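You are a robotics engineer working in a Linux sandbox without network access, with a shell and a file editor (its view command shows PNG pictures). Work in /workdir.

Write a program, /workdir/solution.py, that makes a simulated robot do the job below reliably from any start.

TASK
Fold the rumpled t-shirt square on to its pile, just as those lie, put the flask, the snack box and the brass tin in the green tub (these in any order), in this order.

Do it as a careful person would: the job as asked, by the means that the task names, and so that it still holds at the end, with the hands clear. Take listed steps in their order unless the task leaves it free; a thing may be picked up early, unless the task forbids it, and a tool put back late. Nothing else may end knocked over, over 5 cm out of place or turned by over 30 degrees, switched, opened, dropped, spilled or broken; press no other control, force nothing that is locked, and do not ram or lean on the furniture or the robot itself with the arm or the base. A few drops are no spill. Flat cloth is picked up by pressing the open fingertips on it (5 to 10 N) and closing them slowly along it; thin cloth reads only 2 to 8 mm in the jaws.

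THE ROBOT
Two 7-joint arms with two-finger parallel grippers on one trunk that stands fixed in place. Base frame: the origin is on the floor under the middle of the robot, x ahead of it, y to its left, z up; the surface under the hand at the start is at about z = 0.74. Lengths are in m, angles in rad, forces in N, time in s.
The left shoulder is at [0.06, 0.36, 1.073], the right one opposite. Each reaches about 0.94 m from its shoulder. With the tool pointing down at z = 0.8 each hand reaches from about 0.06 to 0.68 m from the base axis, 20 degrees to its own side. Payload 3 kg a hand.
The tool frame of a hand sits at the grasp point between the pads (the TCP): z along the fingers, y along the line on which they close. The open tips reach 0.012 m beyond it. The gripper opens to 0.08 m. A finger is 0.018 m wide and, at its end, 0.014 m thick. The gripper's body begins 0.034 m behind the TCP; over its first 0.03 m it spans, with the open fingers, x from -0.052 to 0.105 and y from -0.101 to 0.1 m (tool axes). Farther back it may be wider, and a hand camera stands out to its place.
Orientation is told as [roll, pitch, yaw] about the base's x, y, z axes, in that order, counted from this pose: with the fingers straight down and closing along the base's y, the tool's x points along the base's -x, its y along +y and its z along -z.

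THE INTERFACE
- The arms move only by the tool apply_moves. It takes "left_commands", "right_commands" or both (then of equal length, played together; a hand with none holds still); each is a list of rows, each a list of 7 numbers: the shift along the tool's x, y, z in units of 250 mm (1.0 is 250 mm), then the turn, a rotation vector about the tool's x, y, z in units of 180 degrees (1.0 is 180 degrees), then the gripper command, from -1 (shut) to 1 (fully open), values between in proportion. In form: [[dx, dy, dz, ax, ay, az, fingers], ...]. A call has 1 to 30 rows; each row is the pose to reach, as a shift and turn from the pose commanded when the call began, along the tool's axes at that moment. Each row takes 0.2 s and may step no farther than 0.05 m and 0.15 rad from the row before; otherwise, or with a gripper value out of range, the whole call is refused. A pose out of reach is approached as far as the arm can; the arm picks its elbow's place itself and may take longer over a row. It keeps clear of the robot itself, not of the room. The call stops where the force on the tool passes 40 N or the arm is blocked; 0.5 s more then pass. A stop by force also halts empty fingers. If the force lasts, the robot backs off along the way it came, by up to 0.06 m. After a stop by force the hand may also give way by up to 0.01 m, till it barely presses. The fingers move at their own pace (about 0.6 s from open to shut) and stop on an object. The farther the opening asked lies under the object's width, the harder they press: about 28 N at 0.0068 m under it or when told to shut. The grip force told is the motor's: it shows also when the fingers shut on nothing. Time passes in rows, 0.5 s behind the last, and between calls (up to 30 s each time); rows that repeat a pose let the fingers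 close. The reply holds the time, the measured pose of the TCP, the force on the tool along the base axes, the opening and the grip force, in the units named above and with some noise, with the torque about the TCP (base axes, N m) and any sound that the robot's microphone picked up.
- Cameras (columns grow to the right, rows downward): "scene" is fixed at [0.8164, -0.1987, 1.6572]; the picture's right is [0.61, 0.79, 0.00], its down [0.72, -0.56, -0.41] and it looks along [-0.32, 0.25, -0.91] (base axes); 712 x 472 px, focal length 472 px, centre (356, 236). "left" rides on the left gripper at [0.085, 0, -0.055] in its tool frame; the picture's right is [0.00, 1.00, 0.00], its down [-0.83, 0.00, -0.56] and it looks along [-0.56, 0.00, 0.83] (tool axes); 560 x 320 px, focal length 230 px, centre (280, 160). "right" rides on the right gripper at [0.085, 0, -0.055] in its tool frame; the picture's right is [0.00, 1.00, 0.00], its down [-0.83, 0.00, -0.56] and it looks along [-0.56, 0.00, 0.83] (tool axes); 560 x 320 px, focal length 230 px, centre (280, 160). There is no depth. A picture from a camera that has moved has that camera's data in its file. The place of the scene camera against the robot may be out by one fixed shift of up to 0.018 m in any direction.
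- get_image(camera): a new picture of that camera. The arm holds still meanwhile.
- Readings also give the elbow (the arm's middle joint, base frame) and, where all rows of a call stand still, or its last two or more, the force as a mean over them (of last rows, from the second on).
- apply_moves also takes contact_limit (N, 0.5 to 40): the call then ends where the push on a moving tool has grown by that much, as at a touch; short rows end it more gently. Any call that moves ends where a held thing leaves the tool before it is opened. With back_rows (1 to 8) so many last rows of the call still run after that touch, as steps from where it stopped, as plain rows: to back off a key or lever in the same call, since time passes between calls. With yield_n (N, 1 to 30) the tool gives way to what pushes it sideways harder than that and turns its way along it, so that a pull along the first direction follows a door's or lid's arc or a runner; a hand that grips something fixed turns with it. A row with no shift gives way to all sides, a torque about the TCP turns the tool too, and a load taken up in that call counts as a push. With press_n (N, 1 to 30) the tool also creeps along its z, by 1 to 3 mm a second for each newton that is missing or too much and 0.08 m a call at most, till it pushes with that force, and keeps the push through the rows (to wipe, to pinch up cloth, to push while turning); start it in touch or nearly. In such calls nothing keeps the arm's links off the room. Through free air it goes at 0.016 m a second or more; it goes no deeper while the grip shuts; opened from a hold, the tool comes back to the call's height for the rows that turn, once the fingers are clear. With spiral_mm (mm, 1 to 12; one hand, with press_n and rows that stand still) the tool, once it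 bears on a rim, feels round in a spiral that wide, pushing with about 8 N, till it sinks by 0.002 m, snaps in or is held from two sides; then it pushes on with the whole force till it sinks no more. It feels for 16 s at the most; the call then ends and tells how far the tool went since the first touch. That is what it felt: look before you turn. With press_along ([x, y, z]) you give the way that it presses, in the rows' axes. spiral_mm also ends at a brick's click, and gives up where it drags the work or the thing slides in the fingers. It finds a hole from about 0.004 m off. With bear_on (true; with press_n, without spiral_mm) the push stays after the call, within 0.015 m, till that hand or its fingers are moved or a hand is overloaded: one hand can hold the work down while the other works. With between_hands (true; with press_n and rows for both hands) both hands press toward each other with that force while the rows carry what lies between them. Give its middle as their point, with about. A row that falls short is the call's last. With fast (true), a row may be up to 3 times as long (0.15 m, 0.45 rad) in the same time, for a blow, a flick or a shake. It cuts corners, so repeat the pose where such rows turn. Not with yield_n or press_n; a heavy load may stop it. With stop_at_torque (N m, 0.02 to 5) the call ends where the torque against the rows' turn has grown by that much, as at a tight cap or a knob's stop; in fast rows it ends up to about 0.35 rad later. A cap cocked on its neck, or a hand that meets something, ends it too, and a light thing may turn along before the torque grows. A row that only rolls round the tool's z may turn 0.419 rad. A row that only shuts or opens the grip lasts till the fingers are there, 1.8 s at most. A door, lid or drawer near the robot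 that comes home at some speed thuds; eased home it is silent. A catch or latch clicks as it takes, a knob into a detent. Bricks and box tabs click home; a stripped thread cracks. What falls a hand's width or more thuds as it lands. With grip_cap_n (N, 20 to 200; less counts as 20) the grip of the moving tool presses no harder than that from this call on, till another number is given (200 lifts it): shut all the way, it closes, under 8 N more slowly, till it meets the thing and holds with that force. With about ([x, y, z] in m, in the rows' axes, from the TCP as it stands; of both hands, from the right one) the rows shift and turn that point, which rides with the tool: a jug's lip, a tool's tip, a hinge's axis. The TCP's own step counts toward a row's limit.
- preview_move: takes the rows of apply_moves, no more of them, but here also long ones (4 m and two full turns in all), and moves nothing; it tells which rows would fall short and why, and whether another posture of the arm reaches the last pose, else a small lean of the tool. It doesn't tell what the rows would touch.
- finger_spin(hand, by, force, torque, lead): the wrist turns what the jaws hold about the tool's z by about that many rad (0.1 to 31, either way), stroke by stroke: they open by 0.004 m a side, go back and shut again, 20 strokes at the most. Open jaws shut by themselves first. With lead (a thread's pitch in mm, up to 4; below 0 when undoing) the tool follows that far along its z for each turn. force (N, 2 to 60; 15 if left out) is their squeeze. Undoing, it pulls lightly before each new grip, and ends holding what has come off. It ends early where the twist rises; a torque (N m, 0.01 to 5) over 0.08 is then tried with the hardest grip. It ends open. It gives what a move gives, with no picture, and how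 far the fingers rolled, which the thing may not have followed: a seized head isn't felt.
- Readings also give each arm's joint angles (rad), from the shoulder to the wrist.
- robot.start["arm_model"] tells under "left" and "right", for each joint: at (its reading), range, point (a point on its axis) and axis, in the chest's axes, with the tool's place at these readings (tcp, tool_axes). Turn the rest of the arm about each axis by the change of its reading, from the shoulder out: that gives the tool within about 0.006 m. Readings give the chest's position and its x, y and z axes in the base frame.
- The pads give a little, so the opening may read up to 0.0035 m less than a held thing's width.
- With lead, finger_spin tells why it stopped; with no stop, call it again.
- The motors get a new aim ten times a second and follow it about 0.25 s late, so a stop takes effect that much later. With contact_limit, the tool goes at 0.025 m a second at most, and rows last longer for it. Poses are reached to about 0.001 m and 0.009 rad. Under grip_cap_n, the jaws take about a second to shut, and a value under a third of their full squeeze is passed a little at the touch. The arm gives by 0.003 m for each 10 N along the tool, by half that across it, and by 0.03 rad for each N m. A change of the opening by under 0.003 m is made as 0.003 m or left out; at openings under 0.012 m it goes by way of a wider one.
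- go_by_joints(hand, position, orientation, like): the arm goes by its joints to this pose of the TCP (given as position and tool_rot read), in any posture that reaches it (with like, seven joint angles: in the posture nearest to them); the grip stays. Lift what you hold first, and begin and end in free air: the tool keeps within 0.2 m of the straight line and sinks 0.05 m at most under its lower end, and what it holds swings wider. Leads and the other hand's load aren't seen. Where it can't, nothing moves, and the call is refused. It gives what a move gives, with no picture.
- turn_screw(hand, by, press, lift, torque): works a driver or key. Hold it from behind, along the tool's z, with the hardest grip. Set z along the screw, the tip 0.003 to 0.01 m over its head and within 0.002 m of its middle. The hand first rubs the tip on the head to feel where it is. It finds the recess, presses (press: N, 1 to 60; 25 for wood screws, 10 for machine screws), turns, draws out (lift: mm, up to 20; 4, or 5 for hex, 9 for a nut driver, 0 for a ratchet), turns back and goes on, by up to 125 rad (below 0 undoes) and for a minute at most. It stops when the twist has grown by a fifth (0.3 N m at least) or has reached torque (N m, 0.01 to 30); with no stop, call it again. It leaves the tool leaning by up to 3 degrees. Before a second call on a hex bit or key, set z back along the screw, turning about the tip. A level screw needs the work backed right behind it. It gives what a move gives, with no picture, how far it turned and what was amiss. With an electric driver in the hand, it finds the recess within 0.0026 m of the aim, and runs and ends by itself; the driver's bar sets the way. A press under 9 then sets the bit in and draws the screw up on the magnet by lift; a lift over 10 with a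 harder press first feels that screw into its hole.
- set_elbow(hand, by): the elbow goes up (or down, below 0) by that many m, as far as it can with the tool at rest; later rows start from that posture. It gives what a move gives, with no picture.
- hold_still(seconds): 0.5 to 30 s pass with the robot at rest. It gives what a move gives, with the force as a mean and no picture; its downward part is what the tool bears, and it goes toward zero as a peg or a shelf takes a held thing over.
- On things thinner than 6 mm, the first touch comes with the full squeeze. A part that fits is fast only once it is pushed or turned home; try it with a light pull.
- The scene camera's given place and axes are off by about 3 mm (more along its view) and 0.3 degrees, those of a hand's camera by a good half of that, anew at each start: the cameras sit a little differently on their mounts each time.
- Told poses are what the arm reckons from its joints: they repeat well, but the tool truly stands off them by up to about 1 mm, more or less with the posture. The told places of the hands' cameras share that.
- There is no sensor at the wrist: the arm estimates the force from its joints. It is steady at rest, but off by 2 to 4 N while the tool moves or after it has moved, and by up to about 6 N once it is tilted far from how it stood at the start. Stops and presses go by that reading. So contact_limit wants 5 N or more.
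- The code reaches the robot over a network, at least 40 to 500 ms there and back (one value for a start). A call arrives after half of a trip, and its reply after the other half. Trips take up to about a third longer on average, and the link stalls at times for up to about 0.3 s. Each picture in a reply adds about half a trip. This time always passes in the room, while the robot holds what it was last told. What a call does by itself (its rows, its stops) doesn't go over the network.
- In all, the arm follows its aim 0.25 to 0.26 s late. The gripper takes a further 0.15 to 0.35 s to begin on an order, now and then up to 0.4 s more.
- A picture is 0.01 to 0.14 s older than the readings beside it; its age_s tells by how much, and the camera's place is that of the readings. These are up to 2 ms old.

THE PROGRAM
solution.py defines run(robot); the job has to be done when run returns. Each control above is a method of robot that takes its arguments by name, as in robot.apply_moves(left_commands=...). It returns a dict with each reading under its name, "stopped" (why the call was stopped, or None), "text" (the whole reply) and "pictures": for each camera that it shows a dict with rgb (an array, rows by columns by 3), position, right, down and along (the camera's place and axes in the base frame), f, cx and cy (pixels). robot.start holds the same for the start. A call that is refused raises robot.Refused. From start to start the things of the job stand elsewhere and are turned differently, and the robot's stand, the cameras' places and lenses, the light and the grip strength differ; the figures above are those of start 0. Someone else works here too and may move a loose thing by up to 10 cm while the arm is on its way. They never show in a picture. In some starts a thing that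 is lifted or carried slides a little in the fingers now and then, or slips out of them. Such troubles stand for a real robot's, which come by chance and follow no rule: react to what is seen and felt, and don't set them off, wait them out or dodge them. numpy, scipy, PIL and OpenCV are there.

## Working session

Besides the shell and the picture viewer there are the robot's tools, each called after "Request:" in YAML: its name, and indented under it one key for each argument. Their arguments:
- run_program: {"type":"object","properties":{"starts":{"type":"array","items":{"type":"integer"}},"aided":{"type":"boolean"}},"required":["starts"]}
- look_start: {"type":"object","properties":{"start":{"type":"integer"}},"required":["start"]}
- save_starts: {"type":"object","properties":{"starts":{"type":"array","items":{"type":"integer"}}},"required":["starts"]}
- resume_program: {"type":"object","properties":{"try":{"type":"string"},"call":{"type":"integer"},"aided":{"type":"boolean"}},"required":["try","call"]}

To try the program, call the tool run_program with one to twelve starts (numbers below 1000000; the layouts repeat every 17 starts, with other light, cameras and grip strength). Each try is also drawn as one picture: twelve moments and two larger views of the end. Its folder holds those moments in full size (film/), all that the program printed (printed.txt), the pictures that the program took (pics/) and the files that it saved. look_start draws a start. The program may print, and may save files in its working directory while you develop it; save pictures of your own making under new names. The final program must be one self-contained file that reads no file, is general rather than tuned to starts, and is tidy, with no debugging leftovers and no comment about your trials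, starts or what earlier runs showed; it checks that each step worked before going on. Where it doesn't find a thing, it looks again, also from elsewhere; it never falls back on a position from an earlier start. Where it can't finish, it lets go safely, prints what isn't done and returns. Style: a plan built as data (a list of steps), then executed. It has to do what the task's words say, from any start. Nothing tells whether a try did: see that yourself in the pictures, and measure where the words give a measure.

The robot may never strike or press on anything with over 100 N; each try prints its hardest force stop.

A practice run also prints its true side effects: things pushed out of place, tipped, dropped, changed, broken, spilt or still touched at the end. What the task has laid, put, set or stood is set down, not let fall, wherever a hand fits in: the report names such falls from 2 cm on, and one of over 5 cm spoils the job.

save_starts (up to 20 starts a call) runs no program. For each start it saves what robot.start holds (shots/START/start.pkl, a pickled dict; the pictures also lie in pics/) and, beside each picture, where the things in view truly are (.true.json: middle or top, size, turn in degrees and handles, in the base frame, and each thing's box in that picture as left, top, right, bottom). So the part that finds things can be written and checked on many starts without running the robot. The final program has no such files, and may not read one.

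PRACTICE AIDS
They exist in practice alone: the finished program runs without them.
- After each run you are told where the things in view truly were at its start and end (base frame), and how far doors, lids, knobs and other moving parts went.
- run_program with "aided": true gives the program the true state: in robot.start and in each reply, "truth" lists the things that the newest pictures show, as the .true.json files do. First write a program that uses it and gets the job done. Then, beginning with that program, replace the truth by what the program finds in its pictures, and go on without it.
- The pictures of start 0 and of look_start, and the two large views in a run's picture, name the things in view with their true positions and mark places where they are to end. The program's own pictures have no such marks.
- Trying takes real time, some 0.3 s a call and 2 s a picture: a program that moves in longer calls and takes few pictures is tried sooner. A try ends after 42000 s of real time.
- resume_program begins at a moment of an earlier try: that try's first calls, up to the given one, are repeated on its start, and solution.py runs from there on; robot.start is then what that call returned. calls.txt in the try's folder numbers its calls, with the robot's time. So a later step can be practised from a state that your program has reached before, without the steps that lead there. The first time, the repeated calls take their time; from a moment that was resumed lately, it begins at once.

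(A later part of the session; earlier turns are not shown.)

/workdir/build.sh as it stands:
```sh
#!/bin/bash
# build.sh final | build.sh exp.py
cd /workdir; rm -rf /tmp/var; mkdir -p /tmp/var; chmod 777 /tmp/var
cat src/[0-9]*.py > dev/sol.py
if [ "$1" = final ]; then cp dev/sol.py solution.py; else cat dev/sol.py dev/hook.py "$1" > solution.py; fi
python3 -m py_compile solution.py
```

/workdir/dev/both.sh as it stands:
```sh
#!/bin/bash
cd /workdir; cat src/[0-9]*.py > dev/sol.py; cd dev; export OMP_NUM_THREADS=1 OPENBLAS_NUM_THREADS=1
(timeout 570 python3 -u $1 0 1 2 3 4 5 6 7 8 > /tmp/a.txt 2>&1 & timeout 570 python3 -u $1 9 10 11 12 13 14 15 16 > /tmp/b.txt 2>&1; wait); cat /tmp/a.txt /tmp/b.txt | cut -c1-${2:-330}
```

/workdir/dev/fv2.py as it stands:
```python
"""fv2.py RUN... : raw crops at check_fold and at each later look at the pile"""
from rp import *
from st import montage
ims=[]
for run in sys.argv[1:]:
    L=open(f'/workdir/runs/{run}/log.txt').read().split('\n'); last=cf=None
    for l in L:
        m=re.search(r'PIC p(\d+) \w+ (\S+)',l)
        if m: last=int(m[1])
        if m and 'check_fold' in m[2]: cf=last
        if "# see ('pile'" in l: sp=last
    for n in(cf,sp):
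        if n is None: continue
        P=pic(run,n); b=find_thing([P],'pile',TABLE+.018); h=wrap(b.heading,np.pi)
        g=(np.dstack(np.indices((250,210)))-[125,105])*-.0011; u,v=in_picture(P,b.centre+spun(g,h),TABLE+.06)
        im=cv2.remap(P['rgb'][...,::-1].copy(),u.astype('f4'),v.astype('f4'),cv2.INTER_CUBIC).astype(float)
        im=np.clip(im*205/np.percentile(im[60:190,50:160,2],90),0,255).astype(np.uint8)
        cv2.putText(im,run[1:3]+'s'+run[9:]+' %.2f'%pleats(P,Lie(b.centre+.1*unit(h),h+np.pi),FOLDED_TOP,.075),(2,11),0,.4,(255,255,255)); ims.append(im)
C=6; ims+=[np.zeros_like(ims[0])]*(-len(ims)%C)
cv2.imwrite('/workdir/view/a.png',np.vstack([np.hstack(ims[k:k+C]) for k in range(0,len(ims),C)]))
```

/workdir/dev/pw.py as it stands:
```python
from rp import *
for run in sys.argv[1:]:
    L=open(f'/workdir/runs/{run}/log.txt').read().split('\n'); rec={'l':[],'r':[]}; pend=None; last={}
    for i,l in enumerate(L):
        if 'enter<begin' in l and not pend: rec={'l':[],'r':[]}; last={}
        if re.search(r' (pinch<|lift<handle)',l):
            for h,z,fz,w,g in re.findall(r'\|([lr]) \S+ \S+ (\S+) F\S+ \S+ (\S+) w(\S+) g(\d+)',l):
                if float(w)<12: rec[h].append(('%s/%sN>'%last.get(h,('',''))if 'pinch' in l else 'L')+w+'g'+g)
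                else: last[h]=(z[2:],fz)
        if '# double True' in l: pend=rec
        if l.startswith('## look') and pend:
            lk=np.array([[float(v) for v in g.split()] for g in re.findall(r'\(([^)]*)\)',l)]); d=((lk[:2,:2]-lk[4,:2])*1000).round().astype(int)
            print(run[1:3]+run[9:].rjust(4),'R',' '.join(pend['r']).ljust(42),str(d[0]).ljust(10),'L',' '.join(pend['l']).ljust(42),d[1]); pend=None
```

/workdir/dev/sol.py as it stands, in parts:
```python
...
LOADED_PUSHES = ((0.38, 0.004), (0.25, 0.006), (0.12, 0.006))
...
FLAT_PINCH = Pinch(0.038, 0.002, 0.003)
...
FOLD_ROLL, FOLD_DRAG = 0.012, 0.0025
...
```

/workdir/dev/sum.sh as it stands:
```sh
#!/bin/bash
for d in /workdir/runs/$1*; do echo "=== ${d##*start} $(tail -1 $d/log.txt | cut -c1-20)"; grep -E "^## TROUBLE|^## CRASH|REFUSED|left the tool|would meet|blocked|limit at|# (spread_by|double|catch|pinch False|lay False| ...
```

```bash
cd /workdir; for r in 026_start154 026_start162 027_start153 027_start191; do grep -A80 "## STEP fold_onto_pile" runs/$r/log.txt | grep -E " lay<" | head -2 | cut -c1-170; done; dev/both.sh k_all.py 330
```

```text
273 t=741.5/7675 lay<g 30 |l 0.404 -0.124 0.866 F1 -3 -0.4 w4.8 g40 |r 0.555 -0.150 0.866 F-0 -1 -1.6 w5.2 g40
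274 t=743.1/7754 lay<g 3 |l 0.413 -0.062 0.823 F0 -4 0.2 w4.8 g40 |r 0.566 -0.087 0.823 F-0 0 -0.3 w5.2 g39
270 t=720.3/7187 lay<g 30 |l 0.422 -0.117 0.866 F-0 1 -1.2 w6.2 g19 |r 0.571 -0.152 0.866 F-1 -0 -0.7 w6.5 g20
271 t=722.6/7325 lay<g 3 |l 0.437 -0.055 0.823 F0 -0 -0.2 w6.2 g18 |r 0.586 -0.090 0.823 F-0 -0 -0.8 w6.5 g19
249 t=603.1/6324 lay<g 30 |l 0.442 -0.118 0.866 F1 -2 2.4 w7.2 g6 |r 0.597 -0.152 0.865 F-1 1 1.1 w6.3 g20
250 t=604.4/6399 lay<g 3 |l 0.455 -0.057 0.823 F2 0 1.5 w7.2 g6 |r 0.610 -0.091 0.823 F-1 1 -0.2 w6.3 g20
279 t=751.6/6646 lay<g 30 |l 0.443 -0.129 0.866 F2 -3 -0.2 w4.9 g39 |r 0.602 -0.148 0.866 F-2 -0 -1.7 w5.3 g37
280 t=753.0/6727 lay<g 3 |l 0.451 -0.066 0.823 F1 -2 -0.3 w4.9 g38 |r 0.609 -0.085 0.822 F-2 1 -2.1 w5.3 g37
0 near 0.45 hang 1.5 catch 4.2 [0.49/0.11,0.49/-0.15] hem 4.7 [0.49/0.13,0.49/-0.17] hem 1.6 [0.86/0.13,0.86/-0.17] hem 0.3 | flip [0.72/0.21,0.43/0.21] double 1.0 | flip False [0.43/0.21,0.71/0.20] double 5.8 P 1.0 P 0.0 [ 0.55 -0.15] -0.3 | [0.49/-0.05,0.63/-0.10] pile 2.5 | off [0.57/0.17] take_off_pile 0.1 P 2.0 P 0.2 [-0.00
1 near 0.40 hang 0.5 catch 3.3 [0.44/0.11,0.44/-0.16] hem 4.7 [0.44/0.13,0.44/-0.17] hem 2.2 [0.81/0.13,0.81/-0.17] hem 0.2 | flip [0.74/0.21,0.44/0.21] double 1.4 [0.44/0.13,0.44/-0.17] hem 2.7 | flip [0.40/0.21,0.68/0.20] double 1.3 P 2.0 P 0.0 [ 0.52 -0.15] -0.3 | [0.45/-0.05,0.60/-0.10] pile 1.9 | off [0.51/0.17] take_off_pi
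2 near 0.24 hang 3.3 catch 3.0 [0.41/0.12,0.41/-0.15] hem 5.0 [0.41/0.13,0.41/-0.17] hem 0.6 [0.79/0.13,0.79/-0.17] hem 0.2 | flip [0.71/0.21,0.41/0.21] double 1.0 [0.41/0.13,0.41/-0.17] hem 0.8 | flip [0.39/0.21,0.67/0.20] double 1.3 P 0.0 P 0.0 [ 0.52 -0.14] -0.3 | [0.45/-0.05,0.60/-0.10] pile 1.9 | off [0.46/0.17] take_off_pi
3 near 0.30 hang 1.0 catch 3.1 [0.41/0.12,0.41/-0.15] hem 5.0 [0.41/0.13,0.41/-0.17] hem 0.6 [0.79/0.13,0.79/-0.17] hem 0.2 | flip [0.71/0.21,0.41/0.21] double 1.0 [0.41/0.13,0.41/-0.17] hem 0.8 | flip [0.39/0.21,0.67/0.20] double 1.3 P 0.0 P 0.0 [ 0.52 -0.15] -0.3 | [0.45/-0.05,0.60/-0.10] pile 1.9 | off [0.46/0.17] take_off_pi
4 near 0.45 hang 0.9 catch 4.5 [0.49/0.11,0.49/-0.15] hem 4.3 [0.49/0.13,0.49/-0.17] hem 1.6 [0.86/0.13,0.86/-0.17] hem 0.2 | flip False | flip False [0.42/0.21,0.71/0.20] double 4.4 P 0.0 P 0.0 [ 0.57 -0.15] -0.3 | [0.46/-0.18,0.61/-0.23] pile 3.7 | off [0.56/0.17] take_off_pile 0.2 P 2.0 P 0.2 [-0.003 -0.001] t=524 cpu 49
5 near 0.24 hang 2.3 catch 3.0 [0.41/0.12,0.41/-0.15] hem 3.2 [0.41/0.13,0.41/-0.17] hem 0.6 [0.79/0.13,0.79/-0.17] hem 0.2 | flip [0.71/0.21,0.41/0.21] double 1.0 [0.41/0.13,0.41/-0.17] hem 0.7 | flip [0.39/0.21,0.67/0.20] double 1.3 P 0.0 P 0.0 [ 0.52 -0.14] -0.31 | [0.45/-0.05,0.60/-0.10] pile 1.9 | off [0.46/0.17] take_off_p
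6 near 0.25 hang 2.2 catch 3.1 [0.41/0.11,0.41/-0.15] hem 3.5 [0.41/0.13,0.41/-0.17] hem 0.7 [0.79/0.13,0.79/-0.17] hem 0.2 | flip [0.71/0.21,0.41/0.21] double 1.0 [0.41/0.13,0.41/-0.17] hem 0.7 | flip [0.39/0.21,0.67/0.20] double 1.2 P 0.0 P 0.0 [ 0.52 -0.14] -0.3 | [0.45/-0.05,0.60/-0.10] pile 1.9 | off [0.46/0.17] take_off_pi
7 near 0.20 hang 3.4 catch 3.3 [0.79/0.11,0.79/-0.15] hem 0.2 [0.79/0.13,0.79/-0.17] hem 0.2 [0.79/0.13,0.79/-0.17] hem 0.2 | flip [0.71/0.21,0.41/0.21] double 1.0 | flip False [0.39/0.21,0.67/0.20] double 1.3 P 0.0 P 0.0 [ 0.52 -0.14] -0.31 | [0.45/-0.05,0.60/-0.10] pile 1.9 | off [0.46/0.17] take_off_pile 0.2 P 2.0 P 2.0 [ 0.0
8 near 0.20 hang 4.4 catch 2.9 [0.79/0.12,0.79/-0.15] hem 0.2 [0.79/0.13,0.79/-0.17] hem 0.2 [0.79/0.13,0.79/-0.17] hem 0.2 | flip [0.71/0.21,0.41/0.21] double 1.0 | flip False [0.39/0.21,0.67/0.20] double 1.3 P 0.0 P 0.0 [ 0.52 -0.14] -0.31 | [0.45/-0.05,0.60/-0.10] pile 1.9 | off [0.46/0.17] take_off_pile 0.2 P 1.7 P 2.0 [ 0.0
9 near 0.24 hang 1.5 catch 3.0 [0.41/0.12,0.41/-0.15] hem 5.0 [0.41/0.13,0.41/-0.17] hem 0.6 [0.79/0.13,0.79/-0.17] hem 0.2 | flip [0.71/0.21,0.41/0.21] double 1.0 [0.41/0.13,0.41/-0.17] hem 0.8 | flip [0.39/0.21,0.67/0.20] double 1.3 P 0.0 P 0.0 [ 0.52 -0.14] -0.3 | [0.45/-0.05,0.60/-0.10] pile 1.9 | off [0.46/0.17] take_off_pi
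10 near 0.30 hang 1.2 catch 3.1 [0.41/0.11,0.41/-0.15] hem 3.5 [0.41/0.13,0.41/-0.17] hem 0.7 [0.79/0.13,0.79/-0.17] hem 0.2 | flip [0.71/0.21,0.41/0.21] double 1.0 [0.41/0.13,0.41/-0.17] hem 0.7 | flip [0.39/0.21,0.67/0.20] double 1.2 P 0.0 P 0.0 [ 0.52 -0.14] -0.31 | [0.45/-0.05,0.60/-0.10] pile 1.9 | off [0.46/0.17] take_off_
11 near 0.35 hang 1.1 catch 3.0 [0.41/0.11,0.41/-0.15] hem 3.5 [0.41/0.13,0.41/-0.17] hem 0.7 [0.79/0.13,0.79/-0.17] hem 0.2 | flip [0.71/0.21,0.41/0.21] double 1.0 [0.41/0.13,0.41/-0.17] hem 0.7 | flip [0.39/0.21,0.67/0.20] double 1.1 P 0.0 P 0.0 [ 0.52 -0.15] -0.3 | [0.45/-0.05,0.60/-0.10] pile 1.9 | off [0.47/0.17] take_off_p
12 near 0.25 hang 2.3 catch 3.0 [0.41/0.11,0.41/-0.15] hem 3.5 [0.41/0.13,0.41/-0.17] hem 0.8 [0.79/0.13,0.79/-0.17] hem 0.2 | flip [0.71/0.21,0.41/0.21] double 1.0 [0.41/0.13,0.41/-0.17] hem 0.7 | flip [0.39/0.21,0.67/0.20] double 1.2 P 0.0 P 0.0 [ 0.52 -0.14] -0.3 | [0.45/-0.05,0.60/-0.10] pile 1.9 | off [0.46/0.17] take_off_p
13 near 0.24 hang 1.5 catch 3.1 [0.41/0.12,0.41/-0.15] hem 5.0 [0.41/0.13,0.41/-0.17] hem 0.6 [0.79/0.13,0.79/-0.17] hem 0.2 | flip [0.71/0.21,0.41/0.21] double 1.6 [0.41/0.13,0.41/-0.17] hem 0.8 | flip [0.39/0.21,0.67/0.20] double 1.3 P 0.0 P 0.0 [ 0.52 -0.14] -0.31 | [0.45/-0.05,0.60/-0.10] pile 1.9 | off [0.46/0.17] take_off_
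14 near 0.30 hang 2.3 catch 3.0 MISS left [0.404 0.034 1.106] [0.013] [0.41/0.12,0.41/-0.15] hem 5.0 [0.41/0.13,0.41/-0.17] hem 0.6 [0.79/0.13,0.79/-0.17] hem 0.2 | flip [0.68/0.21,0.38/0.21] double 1.1 [0.41/0.13,0.41/-0.17] hem 0.7 | flip [0.39/0.21,0.67/0.20] double 1.3 P 0.0 P 0.0 [ 0.52 -0.15] -0.3 | [0.45/-0.05,0.60/-0.10]
15 near 0.25 hang 2.1 catch 3.0 [0.41/0.11,0.41/-0.15] hem 3.5 [0.41/0.13,0.41/-0.17] hem 0.6 [0.79/0.13,0.79/-0.17] hem 0.2 | flip [0.71/0.21,0.41/0.21] double 1.0 [0.41/0.13,0.41/-0.17] hem 0.8 | flip [0.39/0.21,0.67/0.20] double 1.3 P 0.0 P 0.0 [ 0.52 -0.14] -0.3 | [0.45/-0.05,0.60/-0.10] pile 1.9 | off [0.46/0.17] take_off_p
16 near 0.35 hang 1.2 catch 3.0 [0.41/0.11,0.41/-0.15] hem 3.5 [0.41/0.12,0.41/-0.16] hem 0.7 [0.79/0.13,0.79/-0.17] hem 0.2 | flip [0.71/0.21,0.41/0.21] double 1.0 [0.41/0.13,0.41/-0.17] hem 0.8 | flip [0.39/0.21,0.67/0.20] double 1.2 P 0.0 P 0.0 [ 0.52 -0.15] -0.3 | [0.45/-0.05,0.60/-0.10] pile 1.9 | off [0.47/0.17] take_off_p
```

```bash
cd /workdir
mkdir -p dev/old/src_030; cp src/* dev/old/src_030/; ./build.sh dev/e_full.py
```

```text
(no output)
```

Request:
run_program:
  starts: [204,205,206,207,208,209,210,211,212,213,214,215]
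  aided: true

```text
start 204: the program ran to its end; ended at 916 s after 374 calls; force stops 0; side effects: none; picture: runs/030_start204/film.png
truly, at the start (base frame, m): yellow t-shirt middle [0.65, -0.335, 0.766], its own corners (two of the hem, then the upper outer ends) [[0.665, -0.347, 0.741], [0.648, -0.282, 0.741], [0.637, -0.241, 0.745], [0.693, -0.424, 0.741]], the middle of its top edge [0.681, -0.225, 0.741], 24% lying open; flask middle [0.537, 0.175, 0.807], turned 142.0 degrees; school basket top [0.685, 0.001, 0.745], turned -160.0 degrees; snack box middle [0.515, 0.029, 0.758], turned 6.0 degrees; brass tin middle [0.657, 0.203, 0.762], turned 45.0 degrees; green tub middle [0.685, 0.001, 0.765], turned -160.0 degrees
truly, at the end (base frame, m): yellow t-shirt middle [0.679, -0.653, 0.796], its own corners (two of the hem, then the upper outer ends) [[0.766, -0.644, 0.783], [0.771, -0.673, 0.783], [0.701, -0.605, 0.783], [0.694, -0.66, 0.793]], the middle of its top edge [0.79, -0.647, 0.783], 27% lying open; flask middle [0.741, -0.03, 0.812], turned 142.0 degrees; school basket top [0.69, 0.005, 0.745], turned -161.0 degrees; snack box middle [0.703, 0.043, 0.763], turned 110.0 degrees; brass tin middle [0.659, -0.036, 0.767], turned -14.0 degrees; folded yellow t-shirt middle [0.685, -0.65, 0.771], turned -90.0 degrees

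start 205: the program ran to its end; ended at 914 s after 398 calls; force stops 0; side effects: none; picture: runs/030_start205/film.png
truly, at the start (base frame, m): yellow t-shirt middle [0.707, -0.273, 0.766], its own corners (two of the hem, then the upper outer ends) [[0.725, -0.279, 0.741], [0.688, -0.223, 0.741], [0.665, -0.188, 0.745], [0.776, -0.343, 0.741]], the middle of its top edge [0.701, -0.158, 0.741], 24% lying open; flask middle [0.471, 0.152, 0.807], turned -46.0 degrees; school basket top [0.67, 0.168, 0.745], turned 174.0 degrees; snack box middle [0.59, -0.054, 0.758], turned 79.0 degrees; brass tin middle [0.853, 0.014, 0.762], turned -51.0 degrees; green tub middle [0.67, 0.168, 0.765], turned 174.0 degrees; folded yellow t-shirt middle [0.641, -0.605, 0.771], turned -89.0 degrees; folded yellow t-shirt middle [0.64, -0.613, 0.75], turned -91.0 degrees
truly, at the end (base frame, m): yellow t-shirt middle [0.632, -0.604, 0.797], its own corners (two of the hem, then the upper outer ends) [[0.72, -0.59, 0.783], [0.715, -0.606, 0.783], [0.65, -0.55, 0.783], [0.648, -0.628, 0.796]], the middle of its top edge [0.742, -0.601, 0.783], 26% lying open; flask middle [0.643, 0.221, 0.812], turned 15.0 degrees; school basket top [0.672, 0.169, 0.745], turned 173.0 degrees; snack box middle [0.65, 0.138, 0.763], turned 83.0 degrees; brass tin middle [0.72, 0.194, 0.767], turned -40.0 degrees; folded yellow t-shirt middle [0.645, -0.6, 0.771], turned -90.0 degrees; folded yellow t-shirt middle [0.647, -0.604, 0.75], turned -92.0 degrees

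start 206: the program ran to its end; ended at 977 s after 419 calls; force stops 0; side effects: none; picture: runs/030_start206/film.png
truly, at the start (base frame, m): yellow t-shirt middle [0.476, -0.342, 0.766], its own corners (two of the hem, then the upper outer ends) [[0.493, -0.35, 0.741], [0.464, -0.289, 0.741], [0.445, -0.252, 0.745], [0.535, -0.421, 0.741]], the middle of its top edge [0.486, -0.227, 0.741], 24% lying open; flask middle [0.313, 0.033, 0.807], turned -108.0 degrees; school basket top [0.509, -0.042, 0.745], turned 68.0 degrees; snack box middle [0.309, -0.107, 0.758], turned 75.0 degrees; brass tin middle [0.814, -0.009, 0.762], turned 2.0 degrees; folded yellow t-shirt middle [0.491, -0.655, 0.771], turned -89.0 degrees; folded yellow t-shirt middle [0.49, -0.663, 0.75], turned -91.0 degrees; green tub middle [0.509, -0.042, 0.765], turned 68.0 degrees
truly, at the end (base frame, m): yellow t-shirt middle [0.484, -0.652, 0.797], its own corners (two of the hem, then the upper outer ends) [[0.569, -0.639, 0.783], [0.556, -0.656, 0.787], [0.503, -0.597, 0.783], [0.484, -0.648, 0.789]], the middle of its top edge [0.595, -0.649, 0.785], 26% lying open; flask middle [0.568, -0.029, 0.812], turned -12.0 degrees; school basket top [0.508, -0.043, 0.745], turned 69.0 degrees; snack box middle [0.487, -0.008, 0.763], turned 159.0 degrees; brass tin middle [0.521, -0.096, 0.767], turned -82.0 degrees; folded yellow t-shirt middle [0.491, -0.65, 0.771], turned -89.0 degrees; green tub middle [0.508, -0.043, 0.765], turned 69.0 degrees; folded yellow t-shirt middle [0.492, -0.653, 0.75], turned -91.0 degrees

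start 207: the program ran to its end; ended at 911 s after 408 calls; force stops 0; side effects: none; picture: runs/030_start207/film.png
truly, at the start (base frame, m): yellow t-shirt middle [0.62, -0.268, 0.766], its own corners (two of the hem, then the upper outer ends) [[0.638, -0.271, 0.741], [0.592, -0.222, 0.741], [0.563, -0.192, 0.745], [0.7, -0.325, 0.741]], the middle of its top edge [0.594, -0.156, 0.741], 24% lying open; flask middle [0.406, 0.26, 0.807], turned 123.0 degrees; school basket top [0.557, 0.04, 0.745], turned -177.0 degrees; snack box middle [0.401, 0.111, 0.758], turned 69.0 degrees; brass tin middle [0.749, -0.051, 0.762], turned -110.0 degrees; green tub middle [0.557, 0.04, 0.765], turned -177.0 degrees
truly, at the end (base frame, m): yellow t-shirt middle [0.536, -0.608, 0.796], its own corners (two of the hem, then the upper outer ends) [[0.623, -0.586, 0.783], [0.615, -0.631, 0.783], [0.574, -0.572, 0.783], [0.566, -0.636, 0.795]], the middle of its top edge [0.644, -0.603, 0.783], 27% lying open; flask middle [0.601, -0.002, 0.812], turned 165.0 degrees; school basket top [0.56, 0.043, 0.745], turned -177.0 degrees; snack box middle [0.588, 0.079, 0.763], turned 93.0 degrees; brass tin middle [0.519, 0.01, 0.767], turned -142.0 degrees; folded yellow t-shirt middle [0.543, -0.6, 0.771], turned -90.0 degrees; folded yellow t-shirt middle [0.544, -0.603, 0.75], turned -92.0 degrees; green tub middle [0.56, 0.043, 0.765], turned -177.0 degrees

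start 208: the program ran to its end; ended at 1039 s after 400 calls; force stops 0; side effects: none; picture: runs/030_start208/film.png
truly, at the start (base frame, m): yellow t-shirt middle [0.66, -0.171, 0.766], its own corners (two of the hem, then the upper outer ends) [[0.675, -0.182, 0.741], [0.66, -0.117, 0.741], [0.65, -0.076, 0.745], [0.7, -0.261, 0.741]], the middle of its top edge [0.695, -0.061, 0.741], 24% lying open; flask middle [0.504, 0.239, 0.807], turned -168.0 degrees; school basket top [0.721, 0.122, 0.745], turned 68.0 degrees; snack box middle [0.529, -0.001, 0.758], turned -23.0 degrees; brass tin middle [0.896, 0.083, 0.762], turned 16.0 degrees; green tub middle [0.721, 0.122, 0.765], turned 68.0 degrees; folded yellow t-shirt middle [0.691, -0.555, 0.771], turned -89.0 degrees; folded yellow t-shirt middle [0.69, -0.564, 0.75], turned -91.0 degrees
truly, at the end (base frame, m): yellow t-shirt middle [0.683, -0.554, 0.796], its own corners (two of the hem, then the upper outer ends) [[0.783, -0.534, 0.783], [0.763, -0.577, 0.783], [0.694, -0.514, 0.783], [0.716, -0.578, 0.795]], the middle of its top edge [0.796, -0.545, 0.785], 27% lying open; flask middle [0.783, 0.131, 0.812], turned -168.0 degrees; school basket top [0.723, 0.12, 0.745], turned 68.0 degrees; snack box middle [0.703, 0.156, 0.763], turned -22.0 degrees; brass tin middle [0.738, 0.072, 0.767], turned 29.0 degrees; folded yellow t-shirt middle [0.696, -0.546, 0.771], turned -90.0 degrees; folded yellow t-shirt middle [0.697, -0.55, 0.75], turned -92.0 degrees; green tub middle [0.723, 0.12, 0.765], turned 68.0 degrees

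start 209: the program ran to its end; ended at 975 s after 426 calls; force stops 0; side effects: none; picture: runs/030_start209/film.png
truly, at the start (base frame, m): yellow t-shirt middle [0.497, -0.245, 0.766], its own corners (two of the hem, then the upper outer ends) [[0.515, -0.251, 0.741], [0.479, -0.194, 0.741], [0.456, -0.159, 0.745], [0.565, -0.317, 0.741]], the middle of its top edge [0.493, -0.13, 0.741], 24% lying open; flask middle [0.333, 0.144, 0.807], turned 19.0 degrees; school basket top [0.487, 0.232, 0.745], turned 4.0 degrees; snack box middle [0.389, -0.044, 0.758], turned -123.0 degrees; brass tin middle [0.733, -0.047, 0.762], turned -88.0 degrees; green tub middle [0.487, 0.232, 0.765], turned 4.0 degrees; folded yellow t-shirt middle [0.491, -0.555, 0.771], turned -89.0 degrees
truly, at the end (base frame, m): flask middle [0.529, 0.176, 0.812], turned 61.0 degrees; school basket top [0.49, 0.223, 0.745], turned 4.0 degrees; snack box middle [0.514, 0.257, 0.763], turned -86.0 degrees; brass tin middle [0.449, 0.189, 0.767], turned -91.0 degrees; green tub middle [0.49, 0.223, 0.765], turned 4.0 degrees

start 210: the program ran to its end; ended at 1066 s after 479 calls; force stops 0; side effects: none; picture: runs/030_start210/film.png
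truly, at the start (base frame, m): yellow t-shirt middle [0.496, -0.408, 0.766], its own corners (two of the hem, then the upper outer ends) [[0.513, -0.417, 0.741], [0.486, -0.355, 0.741], [0.469, -0.317, 0.745], [0.553, -0.489, 0.741]], the middle of its top edge [0.51, -0.294, 0.741], 24% lying open; flask middle [0.439, 0.141, 0.807], turned 67.0 degrees; school basket top [0.547, -0.109, 0.745], turned -69.0 degrees; snack box middle [0.546, 0.118, 0.758], turned 142.0 degrees; brass tin middle [0.836, -0.016, 0.762], turned 65.0 degrees; green tub middle [0.547, -0.109, 0.765], turned -69.0 degrees
truly, at the end (base frame, m): yellow t-shirt middle [0.53, -0.705, 0.795], its own corners (two of the hem, then the upper outer ends) [[0.626, -0.691, 0.783], [0.62, -0.734, 0.783], [0.549, -0.673, 0.783], [0.56, -0.733, 0.793]], the middle of its top edge [0.641, -0.7, 0.795], 28% lying open; flask middle [0.581, -0.057, 0.812], turned 78.0 degrees; school basket top [0.548, -0.108, 0.745], turned -69.0 degrees; snack box middle [0.508, -0.096, 0.763], turned -159.0 degrees; brass tin middle [0.59, -0.136, 0.767], turned 50.0 degrees; green tub middle [0.548, -0.108, 0.765], turned -69.0 degrees; folded yellow t-shirt middle [0.539, -0.698, 0.771], turned -89.0 degrees

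start 211: the program ran to its end; ended at 1217 s after 499 calls; force stops 0; side effects: none; picture: runs/030_start211/film.png
truly, at the start (base frame, m): yellow t-shirt middle [0.443, -0.406, 0.766], its own corners (two of the hem, then the upper outer ends) [[0.461, -0.411, 0.741], [0.422, -0.357, 0.741], [0.397, -0.323, 0.745], [0.515, -0.474, 0.741]], the middle of its top edge [0.432, -0.292, 0.741], 24% lying open; flask middle [0.398, 0.18, 0.807], turned 69.0 degrees; school basket top [0.431, 0.002, 0.745], turned 168.0 degrees; snack box middle [0.313, -0.227, 0.758], turned -90.0 degrees; brass tin middle [0.65, -0.012, 0.762], turned 97.0 degrees; green tub middle [0.431, 0.002, 0.765], turned 168.0 degrees; folded yellow t-shirt middle [0.441, -0.705, 0.771], turned -89.0 degrees; folded yellow t-shirt middle [0.44, -0.713, 0.75], turned -91.0 degrees
truly, at the end (base frame, m): yellow t-shirt middle [0.433, -0.713, 0.795], its own corners (two of the hem, then the upper outer ends) [[0.522, -0.69, 0.783], [0.508, -0.711, 0.784], [0.454, -0.665, 0.783], [0.466, -0.747, 0.798]], the middle of its top edge [0.546, -0.716, 0.787], 27% lying open; flask middle [0.399, 0.048, 0.812], turned 66.0 degrees; school basket top [0.428, -0.007, 0.745], turned 168.0 degrees; snack box middle [0.404, -0.034, 0.763], turned -101.0 degrees; brass tin middle [0.319, 0.215, 0.762], turned 135.0 degrees; green tub middle [0.428, -0.007, 0.765], turned 168.0 degrees; folded yellow t-shirt middle [0.445, -0.7, 0.771], turned -90.0 degrees
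Not done: put the brass tin in the tub (no safe way to carry the brass tin)

start 212: the program ran to its end; ended at 1120 s after 464 calls; force stops 0; side effects: none; picture: runs/030_start212/film.png
truly, at the start (base frame, m): yellow t-shirt middle [0.41, -0.21, 0.766], its own corners (two of the hem, then the upper outer ends) [[0.427, -0.218, 0.741], [0.398, -0.158, 0.741], [0.38, -0.12, 0.745], [0.469, -0.289, 0.741]], the middle of its top edge [0.42, -0.095, 0.741], 24% lying open; flask middle [0.569, -0.049, 0.807], turned -75.0 degrees; school basket top [0.495, 0.155, 0.745], turned 8.0 degrees; snack box middle [0.292, -0.015, 0.758], turned 82.0 degrees; brass tin middle [0.656, -0.074, 0.762], turned 96.0 degrees; folded yellow t-shirt middle [0.441, -0.605, 0.771], turned -89.0 degrees; folded yellow t-shirt middle [0.44, -0.613, 0.75], turned -91.0 degrees; green tub middle [0.495, 0.155, 0.765], turned 8.0 degrees
truly, at the end (base frame, m): yellow t-shirt middle [0.434, -0.609, 0.796], its own corners (two of the hem, then the upper outer ends) [[0.526, -0.594, 0.783], [0.525, -0.665, 0.783], [0.462, -0.594, 0.782], [0.457, -0.631, 0.798]], the middle of its top edge [0.544, -0.6, 0.79], 27% lying open; flask middle [0.536, 0.111, 0.812], turned -60.0 degrees; school basket top [0.494, 0.153, 0.745], turned 9.0 degrees; snack box middle [0.512, 0.187, 0.763], turned 99.0 degrees; brass tin middle [0.464, 0.117, 0.767], turned 91.0 degrees; green tub middle [0.494, 0.153, 0.765], turned 9.0 degrees

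start 213: the program ran to its end; ended at 898 s after 389 calls; force stops 0; side effects: none; picture: runs/030_start213/film.png
truly, at the start (base frame, m): yellow t-shirt middle [0.547, -0.424, 0.766], its own corners (two of the hem, then the upper outer ends) [[0.564, -0.432, 0.741], [0.535, -0.372, 0.741], [0.516, -0.334, 0.745], [0.606, -0.503, 0.741]], the middle of its top edge [0.556, -0.309, 0.741], 24% lying open; flask middle [0.546, -0.174, 0.807], turned -6.0 degrees; school basket top [0.416, 0.075, 0.745], turned 171.0 degrees; snack box middle [0.347, -0.253, 0.758], turned 57.0 degrees; brass tin middle [0.644, -0.095, 0.762], turned 101.0 degrees; green tub middle [0.416, 0.075, 0.765], turned 171.0 degrees; folded yellow t-shirt middle [0.491, -0.755, 0.771], turned -89.0 degrees; folded yellow t-shirt middle [0.49, -0.763, 0.75], turned -91.0 degrees
truly, at the end (base frame, m): yellow t-shirt middle [0.482, -0.764, 0.794], its own corners (two of the hem, then the upper outer ends) [[0.572, -0.745, 0.783], [0.585, -0.802, 0.783], [0.503, -0.737, 0.782], [0.522, -0.802, 0.798]], the middle of its top edge [0.589, -0.752, 0.785], 28% lying open; flask middle [0.393, 0.131, 0.812], turned -10.0 degrees; school basket top [0.419, 0.076, 0.745], turned 170.0 degrees; snack box middle [0.387, 0.049, 0.763], turned -100.0 degrees; brass tin middle [0.469, 0.098, 0.767], turned 64.0 degrees

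start 214: the program ran to its end; ended at 931 s after 394 calls; force stops 0; side effects: none; picture: runs/030_start214/film.png
truly, at the start (base frame, m): yellow t-shirt middle [0.582, -0.363, 0.766], its own corners (two of the hem, then the upper outer ends) [[0.6, -0.369, 0.741], [0.563, -0.313, 0.741], [0.54, -0.277, 0.745], [0.651, -0.434, 0.741]], the middle of its top edge [0.577, -0.248, 0.741], 24% lying open; flask middle [0.431, 0.264, 0.807], turned -178.0 degrees; school basket top [0.584, -0.006, 0.745], turned 21.0 degrees; snack box middle [0.375, -0.066, 0.758], turned -18.0 degrees; brass tin middle [0.862, -0.048, 0.762], turned 168.0 degrees; green tub middle [0.584, -0.006, 0.765], turned 21.0 degrees
truly, at the end (base frame, m): yellow t-shirt middle [0.531, -0.653, 0.796], its own corners (two of the hem, then the upper outer ends) [[0.61, -0.653, 0.783], [0.627, -0.701, 0.783], [0.557, -0.616, 0.783], [0.569, -0.67, 0.803]], the middle of its top edge [0.637, -0.647, 0.787], 26% lying open; flask middle [0.637, -0.039, 0.812], turned 162.0 degrees; school basket top [0.586, -0.006, 0.745], turned 21.0 degrees; snack box middle [0.599, 0.032, 0.763], turned -69.0 degrees; brass tin middle [0.556, -0.051, 0.767], turned 55.0 degrees; folded yellow t-shirt middle [0.533, -0.649, 0.771], turned -90.0 degrees; green tub middle [0.586, -0.006, 0.765], turned 21.0 degrees

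start 215: the program ran to its end; ended at 914 s after 370 calls; force stops 0; side effects: none; picture: runs/030_start215/film.png
truly, at the start (base frame, m): yellow t-shirt middle [0.653, -0.319, 0.766], its own corners (two of the hem, then the upper outer ends) [[0.672, -0.32, 0.741], [0.621, -0.276, 0.741], [0.589, -0.249, 0.745], [0.739, -0.367, 0.741]], the middle of its top edge [0.615, -0.21, 0.741], 24% lying open; flask middle [0.411, -0.135, 0.807], turned 118.0 degrees; school basket top [0.604, 0.049, 0.745], turned -84.0 degrees; snack box middle [0.416, -0.008, 0.758], turned 171.0 degrees; brass tin middle [0.834, -0.154, 0.762], turned -19.0 degrees; green tub middle [0.604, 0.049, 0.765], turned -84.0 degrees
truly, at the end (base frame, m): yellow t-shirt middle [0.58, -0.701, 0.797], its own corners (two of the hem, then the upper outer ends) [[0.663, -0.695, 0.784], [0.671, -0.716, 0.783], [0.593, -0.657, 0.782], [0.614, -0.737, 0.793]], the middle of its top edge [0.691, -0.698, 0.791], 26% lying open; flask middle [0.654, 0.089, 0.812], turned 153.0 degrees; school basket top [0.605, 0.045, 0.745], turned -84.0 degrees; snack box middle [0.573, 0.069, 0.763], turned -173.0 degrees; brass tin middle [0.643, 0.006, 0.767], turned -5.0 degrees; green tub middle [0.605, 0.045, 0.765], turned -84.0 degrees
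```

```bash
cd /workdir/dev; ./sum.sh 030; python3 pw.py $(cd ../runs; ls -d 030*) 2>&1 | cut -c1-170; python3 edges.py $(cd ../runs; ls -d 030*) 2>&1 | cut -c1-100; python3 fv2.py $(cd ../runs; ls -d 030*)
```

```text
=== 204 374 t=915.5/2361 go_
catch;hem;double;
=== 205 398 t=914.0/2597 go_
catch;sleeves;hem;double;
=== 206 419 t=976.8/2455 go_
catch;hem;double;t821 carry<bring 30 |r 0.552 -0.856 0.804 row 6 (right hand): the held thi;t918 carry<bring 30 |r 0.637 -0.274 0.873 row 6 (right hand): the held thi;
=== 207 408 t=910.5/2540 go_
catch;sleeves;hem;double;t859 carry<bring 30 |r 0.655 -0.263 0.875 row 13 (right hand): the held ;
=== 208 400 t=1039.2/2484 go
catch;hem;double;
=== 209 426 t=974.7/2424 go_
t66 carry<bring 30 |r 0.333 0.144 0.899 row 4 (right hand): the held thing l;catch;hem;double;t867 carry<bring 30 |r 0.631 -0.217 0.874 row 10 (right hand): the held ;t910 carry<bring 30 |r 0.633 -0.208 0.874 row 5 (right hand): the held t;
=== 210 479 t=1065.8/2998 go
catch;sleeves False;catch;sleeves False;catch;hem;double;t873 carry<bring 30 |r 0.383 -0.862 0.851 row 9 (right hand): the held t;t1013 carry<bring 30 |r 0.663 -0.326 0.874 row 30 (right hand): the held;
=== 211 499 t=1217.4/3080 go
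catch;sleeves False;catch;sleeves;hem;double;## TROUBLE no safe way to carry the brass tin;t1153 carry<bring 30 |r 0.587 -0.417 0.873 row 29 (right hand): the held ;
=== 212 464 t=1120.1/2876 go
t70 carry<bring 30 |r 0.594 -0.157 0.913 row 15 (right hand): the held thing ;t294 carry<bring 30 |l 0.657 0.217 0.796 row 20 (left hand): the held thin;catch;sleeves False;catch;hem;double;
=== 213 389 t=898.3/2544 go_
catch;sleeves;hem;double;
=== 214 394 t=930.6/2634 go_
catch;hem;double;t871 carry<bring 27 |r 0.679 -0.263 0.873 row 5 (right hand): the held th;
=== 215 370 t=913.7/2529 go_
catch;hem;double;
30 204 R 755/6.2N>3.5g27 L3.5g27                    [163  17]  L 754/3.6N>4.2g10 L4.2g9                     [-130   10]
30 205 R 755/6.9N>3.2g25 L3.2g25                    [161  15]  L 755/7.2N>4.0g25 L4.0g25                    [-156    7]
30 206 R 755/6.9N>3.1g42 L3.1g42                    [155  19]  L 754/4.5N>3.6g42 L3.6g42                    [-161   27]
30 207 R 755/7.3N>3.4g43 L3.2g43                    [162  23]  L 755/7.6N>3.4g43 L3.4g43                    [-158   10]
30 208 R 754/3.9N>4.2g15 L4.1g15                    [160  25]  L 754/5.4N>3.8g24 L4.0g24                    [-144   42]
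30 209 R 755/2.9N>3.1g44 L3.0g44                    [169  25]  L 755/5.9N>3.2g44 L3.2g44                    [-149    9]
30 210 R 755/5.2N>3.2g41 L3.0g41                    [139  30]  L 755/4.2N>3.2g41 L3.2g41                    [-141   27]
30 211 R 754/5.0N>3.4g26 L3.4g25                    [160  25]  L 754/5.3N>3.4g41 L3.2g42                    [-146   11]
30 212 R 755/3.4N>4.0g13 L3.9g13                    [146  22]  L 755/6.4N>4.5g6 L4.3g6                      [-153   10]
30 213 R 754/7.9N>3.9g23 L3.6g23                    [169  14]  L 755/4.7N>3.9g9 L3.9g8                      [-154    5]
30 214 R 755/7.5N>2.6g19 754/17.4N>8.0g4 L3.2g33    [118  87]  L 755/6.3N>3.8g13 L3.8g12                    [-140    8]
30 215 R 755/4.4N>2.9g14 754/15.9N>3.4g34 L3.1g34   [160  33]  L 754/5.8N>3.6g34 L3.4g34                    [-156   11]
30 204 L [-3, -3, -6] R [0, 0, 0] ends 6 -7 w ('6.3', '24', '8.0', '5') own [[84, 6], [89, -22], [20
30 205 L [-3, -2, -8] R [-1, 0, -1] ends -2 3 w ('5.4', '23', '6.5', '15') own [[79, 8], [73, -8], [
30 206 L [0, 0, -4] R [-7, -4, -3] ends -2 0 w ('5.2', '42', '5.7', '36') own [[77, 9], [64, -7], [1
30 207 L [-4, -7, -8] R [6, 7, 5] ends 2 -7 w ('5.4', '43', '5.4', '37') own [[84, 14], [74, -30], [
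30 208 L [-4, -4, -7] R [4, 5, 5] ends 0 0 w ('7.2', '16', '6.5', '20') own [[92, 11], [72, -32], [4
30 209 L [1, 1, -1] R [1, 3, 1] ends 0 -8 w ('4.7', '41', '6.2', '32') own [[76, 8], [74, -31], [34,
30 210 L [-6, -7, -8] R [7, 7, 4] ends -2 1 w ('7.3', '4', '7.3', '6') own [[89, 5], [82, -38], [12,
30 211 L [-7, -7, -9] R [2, 3, 2] ends 0 -2 w ('4.9', '40', '5.2', '41') own [[78, 13], [63, -7], [1
30 212 L [-5, -6, -10] R [15, 13, 11] ends -4 -6 w ('5.3', '32', '5.7', '25') own [[88, 4], [85, -67
30 213 L [-7, -8, -12] R [12, 12, 9] ends -2 -3 w ('5.6', '18', '5.9', '18') own [[85, 7], [96, -51]
30 214 L [-4, -4, -8] R [1, 2, 1] ends 1 -11 w ('5.1', '35', '6.1', '21') own [[78, -4], [95, -52], 
30 215 L [0, 0, -5] R [-6, -5, -7] ends 9 -9 w ('6.2', '4', '7.9', '6') own [[83, 4], [91, -18], [15
```

View /workdir/view/a.png

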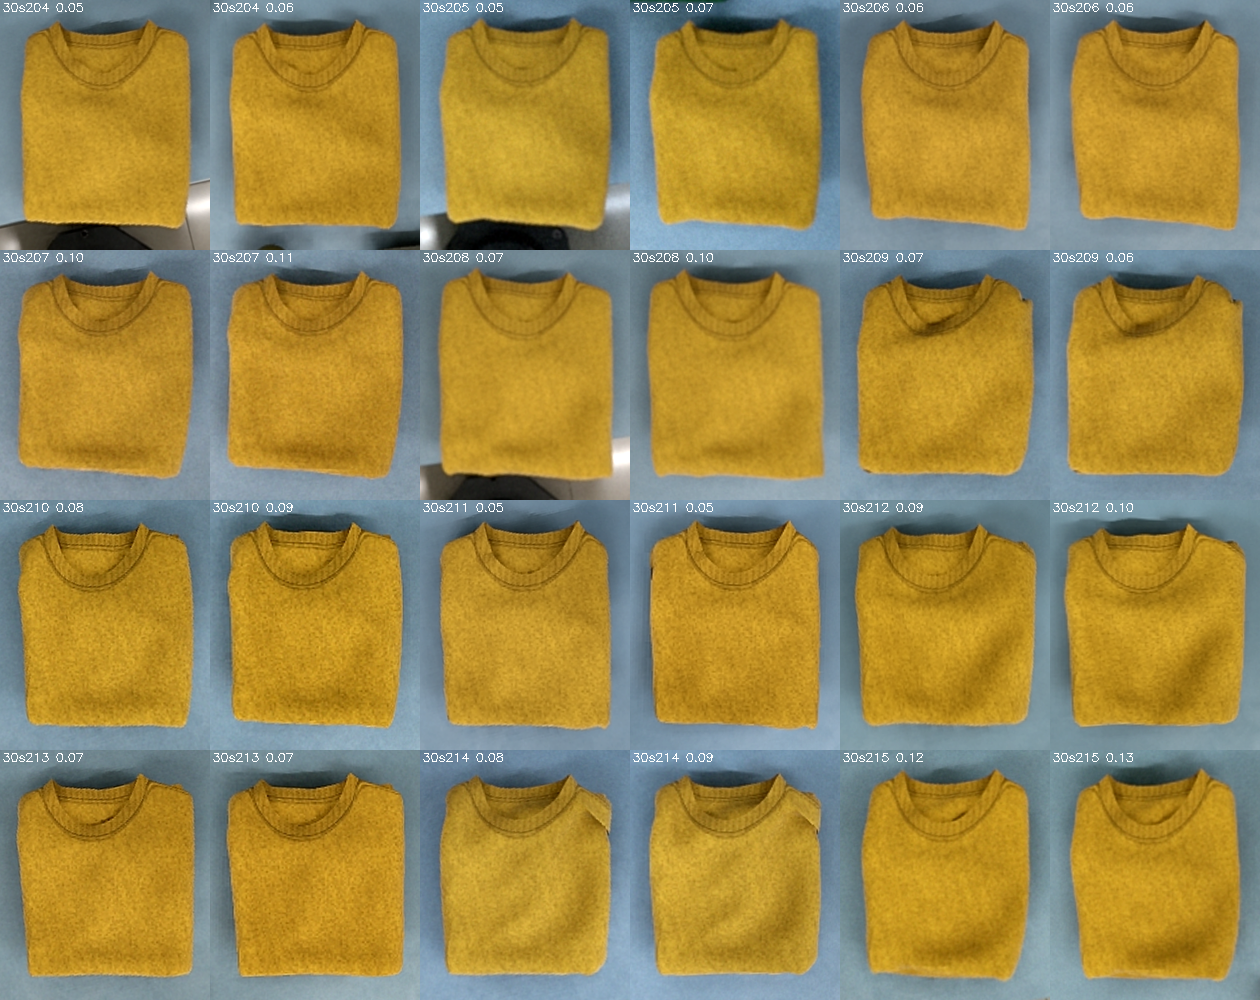

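```bash
cd /workdir; grep -nE "see \('(brass|tub|flask)|## STEP|TROUBLE" runs/030_start211/log.txt | cut -c1-140; grep -n -A25 "## STEP brass tin" runs/030_start211/log.txt | cut -c1-170; cat dev/rp.py
```

```text
1:## STEP survey
37:## STEP find
38:## STEP clear_room
45:  # see ('flask', [0.396, 0.182], np.float64(0.0))
65:  # see ('flask', [0.713, -0.734], np.float64(-1.57))
96:  # see ('brass tin', [0.651, -0.016], np.float64(1.14))
115:  # see ('brass tin', [0.26, -0.984], np.float64(0.0))
121:  # see ('tub', [0.429, 0.004], np.float64(1.36))
138:  # see ('tub', [0.771, -0.465], np.float64(1.57))
139:## STEP spread_and_double
343:## STEP fetch_pile
378:## STEP fold_onto_pile
419:## STEP check_fold
427:## STEP put_pile_back
457:## STEP put_tub_back
463:  # see ('tub', [0.771, -0.464], np.float64(1.56))
480:  # see ('tub', [0.431, -0.006], np.float64(1.37))
481:## STEP snack box
493:  # see ('tub', [0.431, -0.006], np.float64(1.37))
513:## STEP brass tin
519:  # see ('brass tin', [0.259, -0.984], np.float64(0.0))
525:  # see ('tub', [0.431, -0.005], np.float64(1.37))
554:  # see ('brass tin', [0.357, -0.981], np.float64(0.0))
560:  # see ('tub', [0.431, -0.005], np.float64(1.37))
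581:  # see ('brass tin', [0.32, 0.217], np.float64(0.01))
587:  # see ('tub', [0.426, -0.005], np.float64(1.36))
605:  # see ('brass tin', [0.317, 0.217], np.float64(0.01))
611:  # see ('tub', [0.426, -0.006], np.float64(1.36))
612:## TROUBLE no safe way to carry the brass tin
613:## STEP flask
619:  # see ('flask', [0.713, -0.734], np.float64(-0.79))
625:  # see ('tub', [0.428, -0.011], np.float64(1.36))
647:  # see ('flask', [0.6, -0.449], np.float64(-1.57))
653:  # see ('tub', [0.428, -0.011], np.float64(1.36))
672:  # see ('flask', [0.403, 0.049], np.float64(1.57))
673:## STEP go_home
513:## STEP brass tin
514-  choice 0.1 {'right': [0.0, -0.43, -0.0]}
515-376 t=927.8/2923 go_home<begin 10 |l 0.500 0.341 1.030 F2 0 1.2 w80.0 g0
516-377 t=930.6/2924 go_by_joints<take_posture J |r 0.501 -0.340 1.030 F-1 -1 -1.1 w67.0 g0
517-378 t=935.2/2926 enter<begin 16 |r 0.314 -0.984 0.979 F-0 0 -0.6 w80.0 g0
518-379 PIC p060 right look_down<see<g
519-  # see ('brass tin', [0.259, -0.984], np.float64(0.0))
520-  choice 0.0 {'left': [0.0, -0.43, -0.0]}
521-380 t=939.6/2929 go_home<begin 16 |r 0.500 -0.340 1.031 F-1 -2 -0.5 w80.0 g0
522-381 t=940.6/2929 take_posture<enter 1 |l 0.500 0.340 1.030 F2 -0 1.0 w80.0 g0
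523-382 t=943.1/2931 enter<begin 9 |l 0.484 -0.006 1.065 F1 0 0.8 w80.0 g0
524-383 PIC p061 left look_down<see<g
525-  # see ('tub', [0.431, -0.005], np.float64(1.37))
526-  choice 6.6 {'right': [0.0, -0.15, -0.0]}
527-384 t=946.5/2933 go_home<begin 9 |l 0.500 0.340 1.030 F1 1 0.8 w80.0 g0
528-385 t=947.4/2934 take_posture<enter 1 |r 0.500 -0.340 1.030 F1 3 0.2 w80.0 g0
529-386 t=952.1/2936 enter<begin 19 |r 0.274 -0.984 0.878 F0 1 0.2 w80.0 g0
530-387 PIC p062 right aim_again<carry<bring
531-388 t=953.5/2937 aim_again<carry 1 |r 0.277 -0.985 0.879 F-0 2 -1.0 w80.0 g0
532-389 t=958.7/2939 carry<bring 4 |r 0.260 -0.985 0.769 F-0 -0 0.0 w80.0 g0
533-390 t=960.4/2939 carry<bring 1 |r 0.260 -0.985 0.769 F-1 1 -0.6 w0.0 g32
534-391 t=962.8/2940 carry<bring 4 |r 0.276 -0.986 0.878 F-1 1 -0.9 w80.0 g0
535-  choice 0.0 {'right': [0.0, -0.43, -0.0]}
536-392 t=967.5/2942 go_home<begin 19 |r 0.500 -0.339 1.031 F-2 -0 -1.1 w80.0 g0
537-393 t=968.4/2943 take_posture<enter 1 |r 0.500 -0.341 1.031 F-0 0 -0.8 w80.0 g0
538-394 t=973.1/2945 enter<begin 16 |r 0.315 -0.985 0.979 F-1 0 -0.2 w80.0 g0
"""rebuild the program's state from a run's log, up to the first line that matches"""
import re,pickle,sys,numpy as np
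sys.path.insert(0,'/workdir/dev')
import sol
from sol import *
def explain(rig,c,ignore=()):
    paths={}
    for h,l in c.legs.items():
        w=np.vstack(l); paths[h]=np.concatenate([rig.raised(h,w[0])[::-1],w,rig.raised(h,w[-1])])
    d=subdivided(paths,.06,.3); tr={}; print('  cost %.1f'%c.cost)
    for h in HANDS:
        arm=rig.arms[h]
        if h not in d: tr[h]=arm.balls(arm.posture(rig.waiting(h,c.postures[h])[None],0))[0]; continue
        q=c.postures[h][None]; rows=[]; T=[]
        for k,w in enumerate(d[h]):
            ob=[v for n,v in rig.obstacles.items() if n not in ignore]
            cost,t=arm.rehearse(q,w[None,None],ob,rig.wall); free=arm.rehearse(q,w[None,None],[],9)[0]; q0=q; q,m=arm.follow(q,w[None]); T.append(t[0,0]); rows.append((cost[0],k,w,q[0],m[0],np.abs(q-q0).max(),cost[0]-free[0]))
        tr[h]=np.array(T); c0,k,w,q,m,j,o=max(rows,key=lambda r:r[0]); mg=np.minimum(q-arm.low,arm.high-q)
        print('   ',h,'%.1f at %d/%d'%(c0,k,len(rows)),w.round(2),'miss %.0f margin j%d %.2f elbow %.2f jump %.2f obst %.1f'%(m*1000,mg.argmin()+1,mg.min(),q[3],j,o),'pinch',c.legs[h][1][-1][:6].round(2))
    g=length(tr['left'][:,:,None]-tr['right'][:,None])-BALL_RADII-BALL_RADII[:,None]; k=np.unravel_index(g.argmin(),g.shape); print('    gap %.3f'%g.min(),[int(v) for v in k],[d[h][k[0]].round(2).tolist() for h in d])
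class Fake:
    class Refused(Exception): pass
    def __init__(s,start): s.start=start
def pic(run,n): return pickle.load(open(f'/workdir/runs/{run}/p{int(n):03d}.pkl','rb'))[0]
def truth(run,n): return {t['name']:t for t in pickle.load(open(f'/workdir/runs/{run}/p{int(n):03d}.pkl','rb'))[1]}
def readings(run):
    out=[]
    with open(f'/workdir/runs/{run}/readings.pk','rb') as f:
        while 1:
            try: out.append(pickle.load(f))
            except EOFError: return out
def state(run,until,nth=0):
    n=int(run.split('start')[1]); st=pickle.load(open(f'/workdir/shots/{n%17}/start.pkl','rb'))
    st['chest position']=readings(run)[0]['chest position']
    rig=Rig(Fake(st)); bench=Bench(rig); sh=Shirt(rig,bench)
    for h in HANDS: rig.aim[h]=way(HOME[h][:2],HOME[h][2])
    P=[pic(run,k) for k in range(1,9)]; bench.low,bench.high=find_table(P); rig.wall=bench.high[0]+.02; bench.overview=P
    for name in KINDS:
        b=find_thing(P,name)
        if b is not None: bench.note(name,b); bench.homes[name]=b
    bench.homes['pile']=bench.homes['pile']._replace(heading=wrap(bench.homes['pile'].heading,np.pi))
    cur=[]; looks=[]; collar=None
    for l in open(f'/workdir/runs/{run}/log.txt'):
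        if re.search(until,l):
            if nth==0: break
            nth-=1
        m=re.search(r"# see \('([a-z ]+)', (\[.*\]), np.float64\((.*)\)\)",l)
        if m: bench.note(m[1],Box(np.array(eval(m[2])),float(m[3]),KINDS[m[1]].sides))
        m=re.search(r'PIC p(\d+) \w+ (\S+)',l)
        if m and ('<look<' in m[2] or 'search' in m[2]): cur.append(int(m[1]))
        if l.startswith('## look'): looks=cur; cur=[]
        m=re.search(r'# collar \S+ (\[.*\])',l)
        if m: collar=np.array(eval(m[1]))
    if looks: sh.take_in([pic(run,k) for k in looks])
    sh.look=lambda:None; sh.face_up=lambda lie:lie._replace(neck=collar)
    return rig,bench,sh
```

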